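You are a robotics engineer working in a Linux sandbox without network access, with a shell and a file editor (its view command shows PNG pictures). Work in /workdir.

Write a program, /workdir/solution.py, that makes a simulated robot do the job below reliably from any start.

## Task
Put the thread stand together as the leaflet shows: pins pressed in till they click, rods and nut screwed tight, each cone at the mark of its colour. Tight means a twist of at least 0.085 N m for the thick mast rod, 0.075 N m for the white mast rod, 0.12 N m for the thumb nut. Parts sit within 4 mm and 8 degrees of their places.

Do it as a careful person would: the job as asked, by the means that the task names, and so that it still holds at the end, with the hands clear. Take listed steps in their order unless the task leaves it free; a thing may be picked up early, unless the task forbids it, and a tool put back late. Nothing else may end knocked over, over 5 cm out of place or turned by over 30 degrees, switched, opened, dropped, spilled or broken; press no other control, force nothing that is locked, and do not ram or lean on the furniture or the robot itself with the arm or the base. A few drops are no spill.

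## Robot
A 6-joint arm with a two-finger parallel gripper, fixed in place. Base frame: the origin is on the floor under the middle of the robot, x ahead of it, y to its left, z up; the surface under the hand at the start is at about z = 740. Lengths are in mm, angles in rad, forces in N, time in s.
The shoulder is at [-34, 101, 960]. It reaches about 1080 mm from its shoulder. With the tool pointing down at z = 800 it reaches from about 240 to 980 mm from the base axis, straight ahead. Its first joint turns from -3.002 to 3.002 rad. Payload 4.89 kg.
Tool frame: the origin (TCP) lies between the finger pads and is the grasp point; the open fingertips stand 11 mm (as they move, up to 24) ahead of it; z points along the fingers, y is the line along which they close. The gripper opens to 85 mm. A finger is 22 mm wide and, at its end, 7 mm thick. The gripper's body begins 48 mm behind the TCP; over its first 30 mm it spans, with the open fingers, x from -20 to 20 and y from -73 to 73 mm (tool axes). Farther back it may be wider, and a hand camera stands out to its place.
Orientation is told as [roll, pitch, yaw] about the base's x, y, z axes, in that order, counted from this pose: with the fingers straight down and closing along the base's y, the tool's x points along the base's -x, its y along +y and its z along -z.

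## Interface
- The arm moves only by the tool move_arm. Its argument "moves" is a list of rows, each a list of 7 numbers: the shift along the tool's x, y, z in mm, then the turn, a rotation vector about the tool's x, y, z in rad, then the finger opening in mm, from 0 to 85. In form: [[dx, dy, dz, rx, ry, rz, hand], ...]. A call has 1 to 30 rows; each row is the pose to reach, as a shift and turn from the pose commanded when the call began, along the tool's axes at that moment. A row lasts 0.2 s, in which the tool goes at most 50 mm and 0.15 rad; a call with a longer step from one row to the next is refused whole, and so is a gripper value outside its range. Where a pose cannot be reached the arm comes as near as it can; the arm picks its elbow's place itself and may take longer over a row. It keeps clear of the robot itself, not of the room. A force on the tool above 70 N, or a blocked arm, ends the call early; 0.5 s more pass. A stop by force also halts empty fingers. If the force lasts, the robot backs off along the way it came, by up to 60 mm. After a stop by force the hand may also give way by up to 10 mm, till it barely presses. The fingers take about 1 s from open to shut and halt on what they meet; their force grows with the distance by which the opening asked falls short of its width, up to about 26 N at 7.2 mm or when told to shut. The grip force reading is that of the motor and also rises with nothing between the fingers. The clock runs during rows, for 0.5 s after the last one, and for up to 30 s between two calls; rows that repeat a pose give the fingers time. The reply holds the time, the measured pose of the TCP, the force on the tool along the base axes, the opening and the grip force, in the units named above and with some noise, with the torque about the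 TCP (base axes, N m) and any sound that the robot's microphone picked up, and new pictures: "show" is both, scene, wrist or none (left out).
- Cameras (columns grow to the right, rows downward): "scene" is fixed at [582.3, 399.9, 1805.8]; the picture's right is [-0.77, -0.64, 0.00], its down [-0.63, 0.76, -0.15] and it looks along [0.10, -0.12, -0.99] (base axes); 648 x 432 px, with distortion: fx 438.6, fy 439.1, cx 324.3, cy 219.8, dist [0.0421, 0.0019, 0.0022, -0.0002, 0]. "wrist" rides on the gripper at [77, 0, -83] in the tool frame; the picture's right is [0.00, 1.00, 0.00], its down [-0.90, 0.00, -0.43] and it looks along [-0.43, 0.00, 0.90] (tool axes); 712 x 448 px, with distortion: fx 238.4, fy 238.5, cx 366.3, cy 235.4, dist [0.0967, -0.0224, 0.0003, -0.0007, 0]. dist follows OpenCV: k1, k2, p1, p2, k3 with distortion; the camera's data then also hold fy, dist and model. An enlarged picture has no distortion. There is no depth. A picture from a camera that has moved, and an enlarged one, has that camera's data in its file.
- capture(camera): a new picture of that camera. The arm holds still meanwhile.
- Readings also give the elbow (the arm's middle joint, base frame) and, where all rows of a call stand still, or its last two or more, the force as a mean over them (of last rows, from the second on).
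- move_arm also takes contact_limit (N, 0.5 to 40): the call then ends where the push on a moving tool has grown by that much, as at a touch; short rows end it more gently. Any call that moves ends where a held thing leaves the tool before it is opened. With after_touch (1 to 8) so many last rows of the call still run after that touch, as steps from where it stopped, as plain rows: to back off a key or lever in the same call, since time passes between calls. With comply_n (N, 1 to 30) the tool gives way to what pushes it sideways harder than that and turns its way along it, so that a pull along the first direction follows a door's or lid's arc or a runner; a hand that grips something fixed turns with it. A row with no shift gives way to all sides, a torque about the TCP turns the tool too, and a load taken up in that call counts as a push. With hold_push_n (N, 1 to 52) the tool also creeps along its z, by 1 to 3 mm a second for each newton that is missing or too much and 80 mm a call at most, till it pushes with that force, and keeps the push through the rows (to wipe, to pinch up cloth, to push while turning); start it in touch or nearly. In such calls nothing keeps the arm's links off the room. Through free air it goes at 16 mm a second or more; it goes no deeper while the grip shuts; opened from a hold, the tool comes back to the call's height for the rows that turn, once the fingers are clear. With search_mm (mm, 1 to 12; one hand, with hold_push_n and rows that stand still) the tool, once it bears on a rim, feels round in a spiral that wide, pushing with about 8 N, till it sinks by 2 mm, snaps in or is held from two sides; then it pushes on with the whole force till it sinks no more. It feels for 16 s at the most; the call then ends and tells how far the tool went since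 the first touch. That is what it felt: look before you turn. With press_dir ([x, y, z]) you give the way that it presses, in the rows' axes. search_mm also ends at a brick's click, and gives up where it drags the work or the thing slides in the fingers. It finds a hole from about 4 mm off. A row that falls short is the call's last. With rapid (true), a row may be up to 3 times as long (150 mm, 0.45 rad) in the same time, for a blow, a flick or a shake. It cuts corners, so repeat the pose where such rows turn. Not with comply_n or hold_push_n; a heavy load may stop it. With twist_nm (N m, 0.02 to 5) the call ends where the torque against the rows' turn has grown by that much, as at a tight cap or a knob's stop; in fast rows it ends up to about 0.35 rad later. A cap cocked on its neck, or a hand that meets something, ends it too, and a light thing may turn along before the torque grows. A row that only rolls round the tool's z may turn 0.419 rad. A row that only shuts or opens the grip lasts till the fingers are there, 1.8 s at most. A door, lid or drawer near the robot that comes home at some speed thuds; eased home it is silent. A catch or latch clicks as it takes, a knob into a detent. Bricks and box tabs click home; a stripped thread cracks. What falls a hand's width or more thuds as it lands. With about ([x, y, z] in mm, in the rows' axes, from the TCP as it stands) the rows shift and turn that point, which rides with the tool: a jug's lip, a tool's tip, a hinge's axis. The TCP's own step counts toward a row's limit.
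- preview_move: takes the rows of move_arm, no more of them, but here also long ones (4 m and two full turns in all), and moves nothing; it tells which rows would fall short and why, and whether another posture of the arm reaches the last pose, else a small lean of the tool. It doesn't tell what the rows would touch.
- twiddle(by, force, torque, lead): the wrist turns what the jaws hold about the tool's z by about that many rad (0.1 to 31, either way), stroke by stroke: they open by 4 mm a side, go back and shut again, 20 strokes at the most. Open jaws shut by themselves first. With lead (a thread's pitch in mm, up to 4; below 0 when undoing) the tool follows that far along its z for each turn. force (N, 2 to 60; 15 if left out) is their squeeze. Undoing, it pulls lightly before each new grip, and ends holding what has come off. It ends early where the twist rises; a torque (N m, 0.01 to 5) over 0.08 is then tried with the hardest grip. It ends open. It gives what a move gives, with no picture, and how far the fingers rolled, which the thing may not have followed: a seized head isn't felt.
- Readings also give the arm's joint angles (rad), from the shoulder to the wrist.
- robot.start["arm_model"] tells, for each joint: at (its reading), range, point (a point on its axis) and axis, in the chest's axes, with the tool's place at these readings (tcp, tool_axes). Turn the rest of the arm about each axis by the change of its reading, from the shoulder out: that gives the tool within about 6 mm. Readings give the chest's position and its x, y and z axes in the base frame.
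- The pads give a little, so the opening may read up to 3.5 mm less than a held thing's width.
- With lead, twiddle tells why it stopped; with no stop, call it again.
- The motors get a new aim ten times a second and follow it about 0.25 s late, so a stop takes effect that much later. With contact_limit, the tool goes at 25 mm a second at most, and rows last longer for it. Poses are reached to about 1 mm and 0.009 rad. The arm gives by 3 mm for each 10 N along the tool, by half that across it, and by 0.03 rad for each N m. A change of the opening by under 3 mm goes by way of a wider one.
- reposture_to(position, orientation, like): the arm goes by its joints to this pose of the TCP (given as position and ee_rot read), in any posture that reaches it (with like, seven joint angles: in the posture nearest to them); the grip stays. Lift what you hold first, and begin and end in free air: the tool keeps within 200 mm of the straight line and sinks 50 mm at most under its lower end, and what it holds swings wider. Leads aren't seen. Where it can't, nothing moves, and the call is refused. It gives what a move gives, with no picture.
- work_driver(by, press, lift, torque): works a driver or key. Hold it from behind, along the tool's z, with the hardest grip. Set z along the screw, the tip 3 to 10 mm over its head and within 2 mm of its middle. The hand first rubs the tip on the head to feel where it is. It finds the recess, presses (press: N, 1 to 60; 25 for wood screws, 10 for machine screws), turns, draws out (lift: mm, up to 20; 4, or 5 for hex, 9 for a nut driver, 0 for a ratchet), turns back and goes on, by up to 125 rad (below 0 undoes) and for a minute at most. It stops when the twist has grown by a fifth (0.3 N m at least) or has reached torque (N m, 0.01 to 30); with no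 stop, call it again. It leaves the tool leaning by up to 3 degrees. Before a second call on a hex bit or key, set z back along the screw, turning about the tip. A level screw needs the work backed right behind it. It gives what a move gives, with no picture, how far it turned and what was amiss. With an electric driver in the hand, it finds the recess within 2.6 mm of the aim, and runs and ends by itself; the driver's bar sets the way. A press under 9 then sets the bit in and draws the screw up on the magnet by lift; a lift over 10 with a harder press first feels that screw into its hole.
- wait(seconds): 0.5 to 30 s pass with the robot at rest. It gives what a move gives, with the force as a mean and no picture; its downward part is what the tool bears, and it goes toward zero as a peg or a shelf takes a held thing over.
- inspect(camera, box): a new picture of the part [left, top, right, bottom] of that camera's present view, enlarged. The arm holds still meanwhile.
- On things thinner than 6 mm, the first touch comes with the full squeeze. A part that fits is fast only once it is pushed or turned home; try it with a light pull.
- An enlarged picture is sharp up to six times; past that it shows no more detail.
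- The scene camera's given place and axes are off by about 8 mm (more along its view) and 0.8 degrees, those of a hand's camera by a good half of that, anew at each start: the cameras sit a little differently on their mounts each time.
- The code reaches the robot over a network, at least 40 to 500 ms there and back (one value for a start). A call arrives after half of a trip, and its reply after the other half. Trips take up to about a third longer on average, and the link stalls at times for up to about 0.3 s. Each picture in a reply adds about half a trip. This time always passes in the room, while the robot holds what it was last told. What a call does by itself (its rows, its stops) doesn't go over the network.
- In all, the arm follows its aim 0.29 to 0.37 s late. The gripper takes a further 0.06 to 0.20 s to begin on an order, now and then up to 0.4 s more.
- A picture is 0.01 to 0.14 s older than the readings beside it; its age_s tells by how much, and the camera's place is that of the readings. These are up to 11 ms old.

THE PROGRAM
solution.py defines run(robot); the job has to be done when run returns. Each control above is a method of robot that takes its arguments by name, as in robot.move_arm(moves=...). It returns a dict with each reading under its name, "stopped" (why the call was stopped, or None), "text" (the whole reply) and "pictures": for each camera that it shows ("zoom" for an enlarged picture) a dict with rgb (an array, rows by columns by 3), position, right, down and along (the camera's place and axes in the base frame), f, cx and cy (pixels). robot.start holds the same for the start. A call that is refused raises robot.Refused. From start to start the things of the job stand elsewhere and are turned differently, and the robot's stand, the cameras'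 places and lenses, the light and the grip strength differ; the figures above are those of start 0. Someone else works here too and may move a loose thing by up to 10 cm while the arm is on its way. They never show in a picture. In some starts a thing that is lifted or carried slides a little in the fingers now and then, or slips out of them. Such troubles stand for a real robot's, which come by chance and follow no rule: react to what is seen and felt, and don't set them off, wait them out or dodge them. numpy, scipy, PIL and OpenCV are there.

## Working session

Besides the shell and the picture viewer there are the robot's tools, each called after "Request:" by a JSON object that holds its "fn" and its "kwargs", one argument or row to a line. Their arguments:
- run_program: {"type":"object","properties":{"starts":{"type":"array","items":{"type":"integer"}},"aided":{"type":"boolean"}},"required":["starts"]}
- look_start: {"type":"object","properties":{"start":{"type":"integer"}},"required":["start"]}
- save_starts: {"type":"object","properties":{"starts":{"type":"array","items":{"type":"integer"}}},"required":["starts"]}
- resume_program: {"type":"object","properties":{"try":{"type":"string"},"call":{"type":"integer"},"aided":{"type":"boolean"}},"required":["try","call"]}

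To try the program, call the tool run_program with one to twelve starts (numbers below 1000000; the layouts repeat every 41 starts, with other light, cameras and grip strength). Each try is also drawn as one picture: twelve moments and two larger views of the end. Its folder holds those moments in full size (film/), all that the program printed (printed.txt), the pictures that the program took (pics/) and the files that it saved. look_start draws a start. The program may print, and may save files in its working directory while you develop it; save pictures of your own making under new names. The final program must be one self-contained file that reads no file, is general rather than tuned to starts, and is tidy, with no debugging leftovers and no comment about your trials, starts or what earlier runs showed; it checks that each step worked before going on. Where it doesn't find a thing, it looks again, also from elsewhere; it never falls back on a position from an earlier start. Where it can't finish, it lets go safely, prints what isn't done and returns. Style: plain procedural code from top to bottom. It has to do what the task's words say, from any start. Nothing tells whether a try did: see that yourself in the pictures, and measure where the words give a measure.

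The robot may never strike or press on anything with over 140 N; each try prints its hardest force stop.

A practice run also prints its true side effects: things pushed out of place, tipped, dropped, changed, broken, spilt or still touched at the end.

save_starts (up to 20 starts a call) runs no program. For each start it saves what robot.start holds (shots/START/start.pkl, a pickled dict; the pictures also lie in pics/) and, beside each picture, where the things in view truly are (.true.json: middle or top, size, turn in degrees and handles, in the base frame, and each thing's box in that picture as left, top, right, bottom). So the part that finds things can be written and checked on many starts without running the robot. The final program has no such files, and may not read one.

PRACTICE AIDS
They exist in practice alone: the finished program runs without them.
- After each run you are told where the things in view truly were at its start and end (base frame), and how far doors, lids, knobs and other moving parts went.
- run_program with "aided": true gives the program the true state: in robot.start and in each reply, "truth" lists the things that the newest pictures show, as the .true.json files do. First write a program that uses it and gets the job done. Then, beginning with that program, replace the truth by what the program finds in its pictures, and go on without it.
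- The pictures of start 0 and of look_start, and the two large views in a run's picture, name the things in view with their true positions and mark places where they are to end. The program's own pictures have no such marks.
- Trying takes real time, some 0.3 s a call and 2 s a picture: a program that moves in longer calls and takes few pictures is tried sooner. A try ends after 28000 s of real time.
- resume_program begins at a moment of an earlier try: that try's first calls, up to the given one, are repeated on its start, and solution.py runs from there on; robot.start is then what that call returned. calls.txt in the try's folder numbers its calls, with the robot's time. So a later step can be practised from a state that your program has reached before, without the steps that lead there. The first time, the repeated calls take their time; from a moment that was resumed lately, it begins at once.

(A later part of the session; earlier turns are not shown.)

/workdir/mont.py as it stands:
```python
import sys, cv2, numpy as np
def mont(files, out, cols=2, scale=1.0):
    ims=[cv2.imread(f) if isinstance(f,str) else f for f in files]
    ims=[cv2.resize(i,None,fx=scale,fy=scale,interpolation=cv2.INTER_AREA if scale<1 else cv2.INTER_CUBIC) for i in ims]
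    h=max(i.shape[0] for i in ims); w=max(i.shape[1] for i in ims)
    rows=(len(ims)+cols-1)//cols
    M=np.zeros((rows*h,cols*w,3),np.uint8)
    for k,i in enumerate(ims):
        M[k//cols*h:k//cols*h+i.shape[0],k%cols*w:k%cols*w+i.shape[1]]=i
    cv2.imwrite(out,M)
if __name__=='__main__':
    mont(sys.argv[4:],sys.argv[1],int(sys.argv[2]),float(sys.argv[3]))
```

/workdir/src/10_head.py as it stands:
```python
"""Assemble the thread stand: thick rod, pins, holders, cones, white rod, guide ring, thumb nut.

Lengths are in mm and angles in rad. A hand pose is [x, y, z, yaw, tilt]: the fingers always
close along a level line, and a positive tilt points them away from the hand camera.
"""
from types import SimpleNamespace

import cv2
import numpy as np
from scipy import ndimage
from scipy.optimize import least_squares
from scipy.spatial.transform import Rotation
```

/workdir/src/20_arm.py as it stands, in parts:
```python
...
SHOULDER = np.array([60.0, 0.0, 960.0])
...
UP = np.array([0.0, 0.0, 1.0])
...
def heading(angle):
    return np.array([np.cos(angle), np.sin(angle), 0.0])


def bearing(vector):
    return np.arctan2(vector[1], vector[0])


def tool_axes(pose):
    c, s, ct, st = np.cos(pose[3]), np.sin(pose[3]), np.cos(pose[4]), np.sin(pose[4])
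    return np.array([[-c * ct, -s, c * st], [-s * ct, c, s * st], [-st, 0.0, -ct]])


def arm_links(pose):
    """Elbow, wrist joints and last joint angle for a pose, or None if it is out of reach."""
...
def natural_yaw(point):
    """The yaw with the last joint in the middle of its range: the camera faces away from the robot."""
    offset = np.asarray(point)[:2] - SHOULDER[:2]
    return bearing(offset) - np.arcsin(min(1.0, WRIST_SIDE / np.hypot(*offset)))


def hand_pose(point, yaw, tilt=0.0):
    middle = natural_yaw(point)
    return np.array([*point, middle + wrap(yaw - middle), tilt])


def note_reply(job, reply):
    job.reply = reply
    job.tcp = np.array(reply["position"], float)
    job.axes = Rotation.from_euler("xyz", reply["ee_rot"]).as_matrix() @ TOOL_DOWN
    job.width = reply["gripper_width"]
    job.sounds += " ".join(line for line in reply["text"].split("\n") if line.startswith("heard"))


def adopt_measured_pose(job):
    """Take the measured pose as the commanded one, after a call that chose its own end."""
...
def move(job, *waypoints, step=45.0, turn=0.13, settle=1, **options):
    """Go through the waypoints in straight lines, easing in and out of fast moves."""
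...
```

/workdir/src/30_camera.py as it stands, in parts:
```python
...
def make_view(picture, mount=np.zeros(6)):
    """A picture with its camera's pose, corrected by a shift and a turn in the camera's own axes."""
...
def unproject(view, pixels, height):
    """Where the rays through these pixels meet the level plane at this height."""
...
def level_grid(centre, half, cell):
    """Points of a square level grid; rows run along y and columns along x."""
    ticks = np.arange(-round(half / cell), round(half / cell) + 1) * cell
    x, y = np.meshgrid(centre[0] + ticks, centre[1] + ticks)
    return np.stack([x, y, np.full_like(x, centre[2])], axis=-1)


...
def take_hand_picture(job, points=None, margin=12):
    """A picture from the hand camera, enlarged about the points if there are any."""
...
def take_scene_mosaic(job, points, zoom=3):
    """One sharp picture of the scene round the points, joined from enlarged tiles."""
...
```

Request:
{"fn": "run_program", "kwargs": {
  "starts": [3]
}}

```text
start 3: the program ran to its end; ended at 5 s after 15 calls; force stops 0; side effects: none; picture: runs/012_start3/film.png
truly, at the start (base frame, mm): thread stand base middle [713.0, 354.0, 754.0], turned -104.0 degrees; cone holder middle [764.0, 609.0, 758.0], turned -162.0 degrees; red thread cone middle [826.0, 548.0, 782.0], turned -104.0 degrees; cone holder middle [650.0, 589.0, 758.0], turned -170.0 degrees; green thread cone middle [963.0, 557.0, 782.0], turned 95.0 degrees; cone holder middle [548.0, 423.0, 758.0], turned 154.0 degrees; blue thread cone middle [481.0, 527.0, 782.0], turned 65.0 degrees; thread guide ring middle [531.0, 85.0, 746.0], turned -56.0 degrees; thick mast rod middle [763.0, 168.0, 793.0], turned -99.0 degrees; white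 mast rod middle [817.0, 160.0, 793.0], turned -99.0 degrees; thumb nut middle [829.0, 67.0, 748.0], turned -68.0 degrees
truly, at the end (base frame, mm): thread stand base middle [713.0, 354.0, 754.0], turned -104.0 degrees; cone holder middle [764.0, 609.0, 758.0], turned -162.0 degrees; red thread cone middle [826.0, 548.0, 782.0], turned -104.0 degrees; cone holder middle [650.0, 589.0, 758.0], turned -170.0 degrees; green thread cone middle [963.0, 557.0, 782.0], turned 95.0 degrees; cone holder middle [548.0, 423.0, 758.0], turned 154.0 degrees; blue thread cone middle [481.0, 527.0, 782.0], turned 65.0 degrees; thread guide ring middle [531.0, 85.0, 746.0], turned -56.0 degrees; thick mast rod middle [763.0, 168.0, 793.0], turned -99.0 degrees; white mast rod middle [817.0, 160.0, 793.0], turned -99.0 degrees; thumb nut middle [829.0, 67.0, 748.0], turned -68.0 degrees
-1.3 770 r 260 None (row 21: the arm would meet the robot's body; short by 12.0 
-1.3 900 r 200 [ 210.  300. 1221.] (row 24: the arm would meet the robot's body; short by 18.0 
-1.3 1040 every row is in reach
-0.6 770 r 260 None (row 21: the arm would meet the robot's body; short by 14.0 
-0.6 900 r 200 [ -19.  326. 1221.] (row 24: the arm would meet the robot's body; short by 19.0 
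-0.6 1040 every row is in reach
0 770 r 260 None (row 21: the arm would meet the robot's body; short by 15.0 
0 900 r 200 [-189.  225. 1221.] (row 24: the arm would meet the robot's body; short by 20.0 
0 1040 every row is in reach
0.6 770 r 260 None (row 21: the arm would meet the robot's body; short by 12.0 
0.6 900 r 200 [-272.   45. 1221.] (row 24: the arm would meet the robot's body; short by 17.0 
0.6 1040 every row is in reach
1.2 770 r 260 None (row 21: the arm would meet the robot's body; short by 14.0 
1.2 900 r 320 [ -35.  -92. 1364.] (row 18: the arm would meet the robot's body; short by 4.0 m
1.2 1040 r 380 [ -25.  -95. 1365.] (row 15: the arm would meet the robot's body; short by 6.0 m
```

```bash
cd /workdir && python3 -c "
import json,numpy as np,pickle
for s in range(20):
    t=json.load(open(f'shots/{s}/pics/000_scene.true.json'))['things']
    st=pickle.load(open(f'shots/{s}/start.pkl','rb'))
    B=[x for x in t if 'base' in x['name']]
    out=[]
    for x in t:
        c=np.array(x['centre'][:2])-[60,0]
        n=x['name'].split(); n=n[0][:2]+n[-1][:2]
        out.append(f\"{n}:{np.hypot(*c):.0f}/{np.degrees(np.arctan2(c[1],c[0])):.0f}\")
    print(s,np.round(st['position']).astype(int).tolist(),' '.join(out))
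"; cat dev/room.py; cat dev/lib0.py | head -60
```

```text
0 [389, 490, 1010] thba:713/22 coho:606/35 reco:893/38 coho:751/38 grco:923/25 coho:904/29 blco:712/50 thri:487/4 sppi:573/12 sppi:614/11 sppi:657/9 thro:710/8 whro:762/7 thnu:808/2
1 [558, -64, 1078] thba:686/26 coho:860/44 reco:949/35 coho:854/28 grco:983/30 coho:744/49 blco:860/35 thri:451/26 sppi:547/17 sppi:588/15 sppi:629/13 thro:680/11 whro:733/10 thnu:763/4 piea:476/-15 piwa:573/-9
2 [168, 488, 1060] thba:688/68 coho:479/75 reco:1006/77 coho:710/87 grco:895/79 coho:569/87 blco:821/87 thri:380/53 sppi:556/58 sppi:599/57 sppi:641/55 thro:693/54 whro:746/52 thnu:713/40 pibl:650/55
3 [172, 504, 1021] thba:743/28 coho:931/41 reco:942/36 coho:834/45 grco:1061/32 coho:646/41 blco:675/51 thri:479/10 thro:723/13 whro:774/12 thnu:772/5
4 [553, 90, 1040] thba:720/31 coho:736/47 reco:899/45 coho:832/50 grco:884/38 coho:998/35 blco:661/52 thri:447/23 sppi:596/21 sppi:632/19 sppi:671/17 thro:718/15 whro:766/12 thnu:610/9 piwa:566/-2 piea:463/-7
5 [467, 319, 1047] thba:715/23 coho:565/42 reco:942/34 coho:1005/26 grco:885/28 coho:1028/30 blco:851/40 thri:457/7 sppi:507/16 sppi:546/14 sppi:585/12 thro:635/10 whro:685/8 thnu:747/2 pibl:595/11
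6 [215, -428, 992] thba:474/-74 coho:801/-58 reco:832/-67 coho:919/-65 grco:796/-76 coho:679/-69 blco:699/-52 thri:568/-98 sppi:667/-86 sppi:702/-88 sppi:740/-90 thro:786/-93 whro:834/-95 thnu:754/-100 pibl:748/-91
7 [214, 447, 986] thba:639/24 coho:551/40 reco:977/30 coho:810/39 grco:859/27 coho:782/51 blco:724/41 thri:311/3 sppi:505/14 sppi:544/12 thro:593/9 whro:644/7 thnu:777/-2
8 [560, -10, 1031] thba:557/-25 coho:914/-20 reco:796/-22 coho:837/-16 grco:840/-31 coho:718/-7 blco:712/-13 thri:465/-51 sppi:625/-43 sppi:666/-45 sppi:707/-46 thro:759/-48 whro:810/-49 thnu:851/-55
9 [590, -12, 1025] thba:758/29 coho:914/41 reco:875/45 coho:986/33 grco:1004/29 coho:782/42 blco:715/52 thri:499/15 sppi:594/23 sppi:620/19 sppi:647/16 thro:683/12 whro:721/9 thnu:836/4 piwa:604/-5 piea:503/-10
10 [559, -38, 1038] thba:729/33 coho:562/47 reco:893/40 coho:786/46 grco:974/36 coho:922/48 blco:750/51 thri:427/25 sppi:545/25 sppi:576/21 sppi:609/18 thro:651/15 whro:695/12 thnu:818/7 piea:463/-7 pito:564/-4
11 [448, 251, 1017] thba:666/62 coho:640/81 reco:772/83 coho:819/71 grco:928/67 coho:833/66 blco:631/95 thri:376/36 sppi:607/49 sppi:647/47 sppi:688/46 thro:739/44 whro:791/42 thnu:613/43 piea:527/20 piwa:613/27
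12 [356, 518, 1007] thba:697/69 coho:623/84 reco:858/77 coho:708/85 grco:997/74 coho:554/84 blco:842/85 thri:436/43 sppi:535/61 sppi:573/59 sppi:612/57 thro:661/54 whro:711/52 thnu:677/42 pibl:621/56 piwa:595/34
13 [298, 314, 1028] thba:791/29 coho:706/44 reco:1078/37 coho:778/47 grco:991/39 coho:943/45 blco:876/49 thri:517/13 sppi:629/22 sppi:662/20 sppi:697/17 thro:740/14 whro:785/12 thnu:652/15
14 [542, 141, 1027] thba:631/16 coho:889/26 reco:753/30 coho:832/31 grco:822/22 coho:481/10 blco:719/39 thri:430/-10 sppi:521/3 sppi:563/2 sppi:607/0 thro:660/-1 whro:713/-2 thnu:778/-16 pibl:616/0
15 [547, -239, 1072] thba:639/24 coho:560/43 reco:840/37 coho:867/27 grco:926/31 coho:809/45 blco:728/44 thri:369/0 sppi:475/11 sppi:519/10 sppi:564/9 thro:618/8 whro:673/7 thnu:761/1 pibo:577/-29 piwa:552/-19
16 [294, 324, 1083] thba:641/57 coho:524/70 reco:862/72 coho:814/78 grco:899/63 coho:792/68 blco:564/84 thri:458/28 sppi:542/44 sppi:587/43 sppi:631/42 thro:686/42 whro:741/41 thnu:779/37 pibl:641/42
17 [560, -18, 1057] thba:720/29 coho:851/49 reco:957/37 coho:952/28 grco:1054/34 coho:889/34 blco:755/44 thri:460/13 sppi:599/18 sppi:639/16 sppi:679/15 thro:729/13 whro:779/11 thnu:703/6 piea:503/-10 piwa:604/-5
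18 [503, 404, 1023] thba:720/31 coho:947/32 reco:995/39 coho:790/41 grco:897/39 coho:663/56 blco:716/45 thri:446/18 sppi:566/25 sppi:601/22 sppi:639/19 thro:685/17 whro:733/15 thnu:773/12 pibl:647/19
19 [73, 614, 996] thba:672/71 coho:892/87 reco:949/80 coho:849/78 grco:870/72 coho:951/75 blco:755/88 thri:403/59 sppi:574/56 sppi:615/54 sppi:656/53 thro:707/51 whro:759/50 thnu:656/42
import sys; sys.path.insert(0,'dev'); sys.path.insert(0,'.')
from lib0 import *
import json
from mont import mont
ims=[]
for s in [0,3,5,6,8,13,12,17,19]:
    d=pickle.load(open(f'shots/{s}/start.pkl','rb')); c=d['pictures']['scene']
    t=json.load(open(f'shots/{s}/pics/000_scene.true.json'))['things']
    g=np.arange(-200,1400,3.); h=np.arange(-1200,1300,3.) 
    cy=t[0]['centre'][1]; h=np.arange(cy+800,cy-800,-3.)
    X,Y=np.meshgrid(g,h)
    uv=project(c,np.stack([X.ravel(),Y.ravel(),np.full(X.size,740)],-1)).reshape(*X.shape,2).astype(np.float32)
    im=cv2.remap(c['rgb'],uv[...,0],uv[...,1],cv2.INTER_LINEAR)[...,::-1].copy()
    P=lambda x,y:(int((x+200)/3),int((cy+800-y)/3))
    cv2.circle(im,P(60,0),5,(0,255,255),-1); cv2.circle(im,P(60,0),int(920/3),(0,255,255),1); cv2.circle(im,P(60,0),int(1070/3),(0,0,255),1)
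    for q in t: cv2.circle(im,P(*q['centre'][:2]),2,(0,255,0),-1)
    cv2.circle(im,P(*c['position'][:2]),5,(255,255,0),1)
    cv2.putText(im,str(s),(5,25),0,0.8,(255,255,255),2)
    ims.append(im)
mont(ims,'tmp/a.png',3)
import numpy as np, cv2, pickle
from scipy.spatial.transform import Rotation as Rot
np.set_printoptions(precision=2, suppress=True, linewidth=160)
R0=np.diag([-1.,1,-1])
S={}
def rot_of(rpy): return Rot.from_euler('xyz',rpy).as_matrix()@R0
def down(yaw,tilt=0.): return Rot.from_euler('ZY',[yaw,-tilt]).as_matrix()@R0
def note(r,tag=''):
    S['r']=r
    if 'position' in r:
        S['p']=np.array(r['position'],float); S['R']=rot_of(r['ee_rot'])
    return r
def show(tag,r=None):
    r=r or S['r']
    std=('time_s','position','ee_rot','wrist_force','ft_torque','gripper_width','grasp_force','joint angles','elbow','chest','joints allow')
    extra=[l[:90] for l in r['text'].split('\n') if not l.startswith(std+('stopped',))]
    print(f"[{S['n']}] {tag}: t={r['time_s']} p={r['position']} e={r['ee_rot']} F={r['wrist_force']} T={r['ft_torque']} w={r['gripper_width']} g={r['grasp_force']} stop={str(r['stopped'])[:60]} {extra}",flush=True)
def call(name,**kw):
    S['n']+=1
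    return note(getattr(S['robot'],name)(**kw))
def init(robot):
    S['robot']=robot; S['grip']=85.; S['n']=0; note(robot.start); S['log']=[]; sync()
def sync():
    S['cp']=S['p'].copy(); S['cR']=S['R'].copy()
def goto(p,R=None,grip=None,step=45.,turn=0.14,hold=0,**kw):
    p=np.array(p,float); R=S['cR'] if R is None else R
    if grip is not None: S['grip']=grip
    for _ in range(5):
        d=S['cR'].T@(p-S['cp']); w=Rot.from_matrix(S['cR'].T@R).as_rotvec()
        n=int(max(1,np.ceil(np.linalg.norm(d)/step),np.ceil(np.linalg.norm(w)/turn)))
        rows=[[*map(float,d*k/n),*map(float,w*k/n),S['grip']] for k in range(1,n+1)]
        rows+=[rows[-1]]*hold
        r=call('move_arm',moves=rows[:30],**kw)
        last=np.array(rows[:30][-1]); S['cp']=S['cp']+S['cR']@last[:3]; S['cR']=S['cR']@Rot.from_rotvec(last[3:6]).as_matrix()
        if r['stopped'] or 'hold_push_n' in kw: sync()
        if len(rows)<=30 or r['stopped']: break
    return r
def fine(p,R=None,grip=None,**kw):
    p=np.array(p,float); goto(p,R,grip,hold=1,**kw); e=[]
    for i in range(8):
        d=p-S['p']; e.append(np.round(d,1).tolist())
        if np.hypot(*d[:2])<0.3 and abs(d[2])<0.8: break
        goto(S['cp']+0.7*d)
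    print('   fine',e)
def grip(w,n=1):
    S['grip']=w
    return call('move_arm',moves=[[0,0,0,0,0,0,w]]*n)
def keep(r,tag):
    S['log'].append((tag,r)); pickle.dump(S['log'],open('log.pkl','wb')); return r
def snap(tag='',cam='wrist'):
    S['n']+=1
    r=S['robot'].capture(camera=cam); keep(r,tag); return r['pictures'][cam]
def project(c,P):
    d=np.atleast_2d(P)-c['position']; x=d@c['right']/(d@c['along']); y=d@c['down']/(d@c['along'])
    if 'dist' in c:
        k1,k2,p1,p2,k3=c['dist']; r2=x*x+y*y; g=1+k1*r2+k2*r2*r2+k3*r2**3
        x,y=x*g+2*p1*x*y+p2*(r2+2*x*x), y*g+p1*(r2+2*y*y)+2*p2*x*y
    return np.stack([c['f']*x+c['cx'],c.get('fy',c['f'])*y+c['cy']],-1)
def wristcam():
    c=dict(S['robot'].start['pictures']['wrist']); s=S['robot'].start
```

```bash
cd /workdir && python3 dev/room.py && python3 -c "
import cv2; print(cv2.imread('tmp/a.png').shape)"
```

```text
(1602, 1602, 3)
```

View /workdir/tmp/a.png

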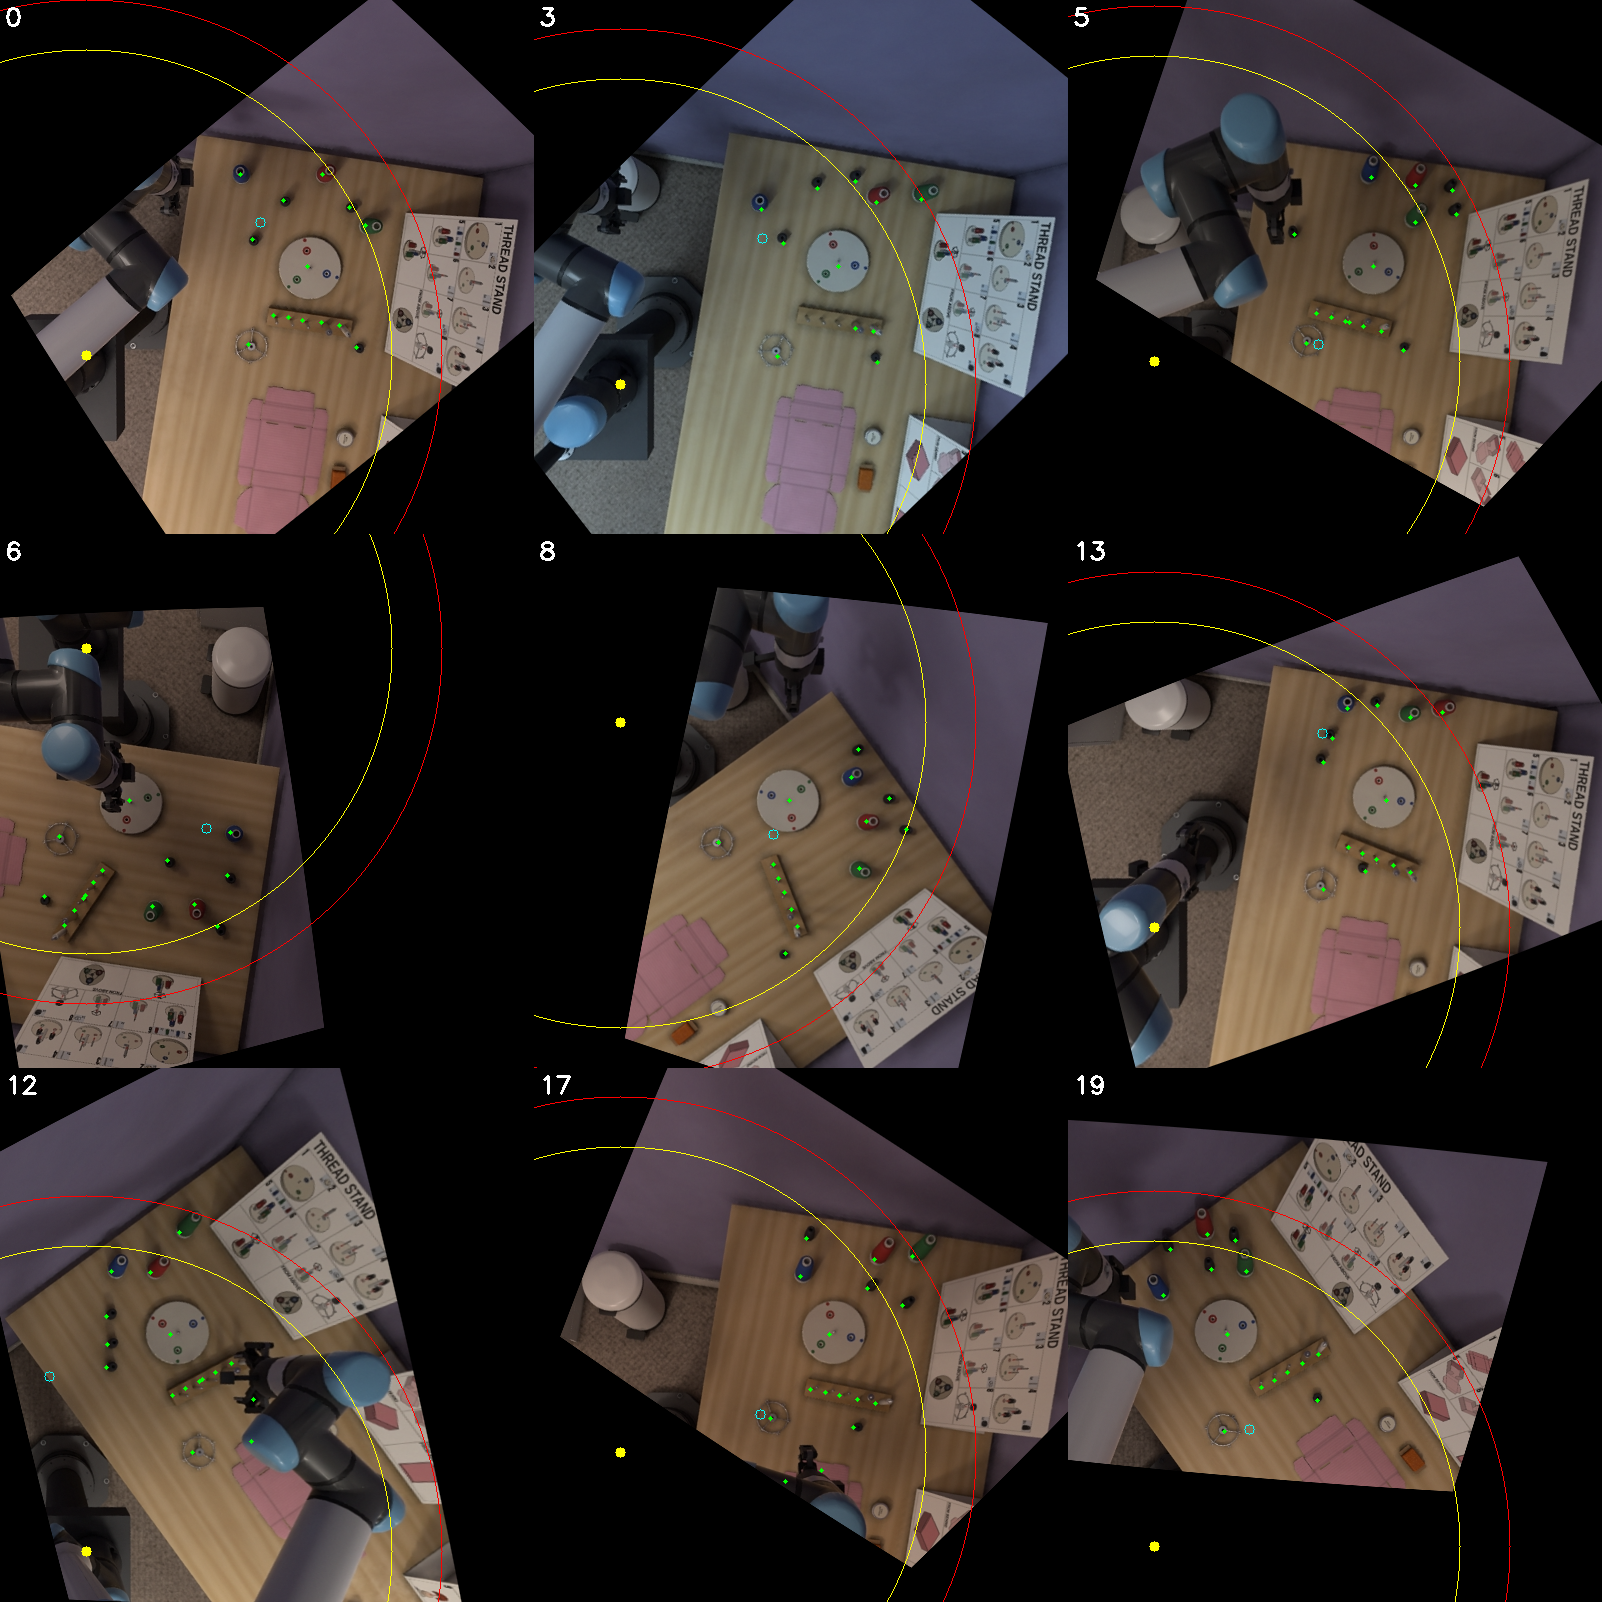

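```bash
cd /workdir && sed -i 's/the camera faces away from the robot\./the camera is on the robot'"'"'s side./' src/20_arm.py && cat > src/25_shape.py <<'EOF'
def fingertip_lead(opening):
    """How far the fingertips stand ahead of the TCP."""
    return np.sqrt(57.5 ** 2 - (opening / 2 - 5.7) ** 2) - 33.2


def hand_balls(opening):
    """Rows of x, y, z and radius, in tool axes, that cover the fingers, the gripper and the camera."""
    half, tip = opening / 2, fingertip_lead(opening)
    finger = [[x, half + y, tip - z, 0] for x in (-11, -4, 4, 11) for y in (0, 7.5) for z in (0, 9, 18, 27)]
    finger += [[x, half + y, tip - z, 7] for x in (-7, 7) for y, z in ((8, 37), (16, 45), (25, 51))]
    finger += [[x, y, z, 8] for x in (-12, 12) for y, z in ((half + 8, tip - 45), (half / 2 + 10, tip / 2 - 61))]
    finger += [[x, y, z, 8] for x in (-6, 6) for y, z in ((half / 2 + 43, tip - 68), (58, tip - 88))]
    middle = [[0, 0, -76, 22], [0, 0, -105, 39], [0, 0, -140, 41], [0, 0, -180, 43], [0, 0, -215, 46],
              [50, 0, -112, 22], [82, 0, -98, 26]]
    return np.array(finger + [[x, -y, z, r] for x, y, z, r in finger] + middle, float)


def arm_balls(pose, balls):
    """The hand's balls and those of the arm's links in the base frame, or None if out of reach."""
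    links = arm_links(pose)
    if links is None:
        return None
    side = links.corner - links.forearm_end
    chain = [(links.wrist, links.corner, 58, 3), (links.corner, links.forearm_end, 58, 3),
             (links.forearm_end, links.elbow, 52, 8), (links.elbow + side, SHOULDER + side, 66, 7),
             (links.elbow, links.elbow + side, 68, 2)]
    rows = [np.column_stack([np.linspace(start, end, count), np.full(count, radius)])
            for start, end, radius, count in chain]
    return np.vstack([np.column_stack([pose[:3] + balls[:, :3] @ tool_axes(pose).T, balls[:, 3]]), *rows])


EOF
cat > dev/collect2.py <<'EOF'

import pickle
def parking_pose(job):
    view = make_view(job.robot.start["pictures"]["scene"], job.scene_mount)
    middle = unproject(view, view.middle, 740)[0]
    spots = level_grid(middle, 450, 45).reshape(-1, 3)
    weights = np.exp(-np.sum((spots - middle) ** 2, axis=1) / 300.0 ** 2)
    sight = (spots - view.centre) / np.linalg.norm(spots - view.centre, axis=1)[:, None]
    choices = []
    for angle in bearing(middle - SHOULDER) + np.arange(-1.8, 1.81, 0.2):
        point = SHOULDER + 430 * heading(angle) + 80 * UP
        pose = hand_pose(point, natural_yaw(point))
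        balls = arm_balls(pose, hand_balls(85))
        if balls is not None:
            gaps = np.linalg.norm(np.cross(sight[:, None], balls[:, :3] - view.centre), axis=2) - balls[:, 3]
            choices.append((weights[gaps.min(axis=1) < 15].sum() + 0.1 * abs(pose[3] - job.pose[3]), angle, pose))
    best=min(choices, key=lambda c: c[0])
    print('middle',middle,'park',best[:2], [round(c[0],1) for c in choices])
    return best[1], middle

def run(robot):
    job = SimpleNamespace(robot=robot, sounds="", opening=85.0, mount=np.zeros(6), scene_mount=np.zeros(6))
    note_reply(job, robot.start); adopt_measured_pose(job); job.trust=12
    job.hand_picture, job.hand_picture_tcp, job.hand_picture_axes = robot.start["pictures"]["wrist"], job.tcp, job.axes
    data={'start':robot.start}
    az,middle=parking_pose(job); a0=bearing(job.tcp-SHOULDER)
    pts=[hand_pose(SHOULDER+430*heading(a)+[0,0,80], 0) for a in np.linspace(a0,az,6)]
    for p in pts: p[3]=natural_yaw(p)
    s=move(job,*pts)
    if s: print(s, job.reply['text'])
    data['parkpose']=job.pose.copy()
    r=robot.capture(camera='scene'); data['scene']=r
    T=r['truth']
    B=np.array([t for t in T if 'base' in t['name']][0]['centre']); B[2]=756
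    ring=np.array([middle+560*heading(a) for a in np.linspace(0,6.28,24)])
    data['mosaic']=take_scene_mosaic(job,ring).given
    disc=np.array([B+95*heading(a) for a in np.linspace(0,6.28,24)])
    data['cal']=[]
    y0=natural_yaw(B)
    pts=[hand_pose(SHOULDER+450*heading(a)+[0,0,80], 0) for a in np.linspace(az,bearing(B-SHOULDER),4)]
    for p in pts: p[3]=natural_yaw(p)
    move(job,*pts)
    for dx,dy,z,dyaw,tilt in [(0,0,930,0,0),(20,0,880,-1.9,0),(-70,-30,880,0,0.35),(0,40,880,1.9,0),(70,0,890,0,-0.35)]:
        p=np.array([*(B+dx*heading(y0+dyaw)+dy*heading(y0+dyaw+np.pi/2))[:2],z,y0+dyaw,tilt])
        s=move(job,p)
        if s: print('cal',s)
        data['cal'].append((take_hand_picture(job,disc).given, job.reply))
    data['parts']=[]
    seen=set()
    for t in T:
        n=t['name']
        if not any(k in n for k in ('cone','rod','pin','nut','ring')) or 'block' in n or (n in seen and 'holder' not in n): continue
        seen.add(n)
        c=np.array(t['centre'],float); q=c.copy(); d=B-c; d[2]=0
        if 'cone' in n: q+=d/np.linalg.norm(d)*45
        r=np.hypot(*(q-SHOULDER)[:2])
        if r>885: q=SHOULDER+(q-SHOULDER)*885/r
        q[2]=880
        job.opening=60
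        s=move(job,hand_pose(q,natural_yaw(q)))
        if s: print(n,s)
        h=t['size'][2]/2
        pts=np.array([c+[x,y,z] for x in (-1,1) for y in (-1,1) for z in (-1,1)])*1.0
        pts=c+(pts-c)*[t['size'][0]/2+8,t['size'][0]/2+8,h]
        full=robot.capture(camera='wrist')
        data['parts'].append((n,full,take_hand_picture(job,pts).given,job.reply))
    pickle.dump(data,open('data.pkl','wb'))
EOF
cat src/10_head.py src/20_arm.py src/25_shape.py src/30_camera.py dev/collect2.py > solution.py
```

```text
(no output)
```

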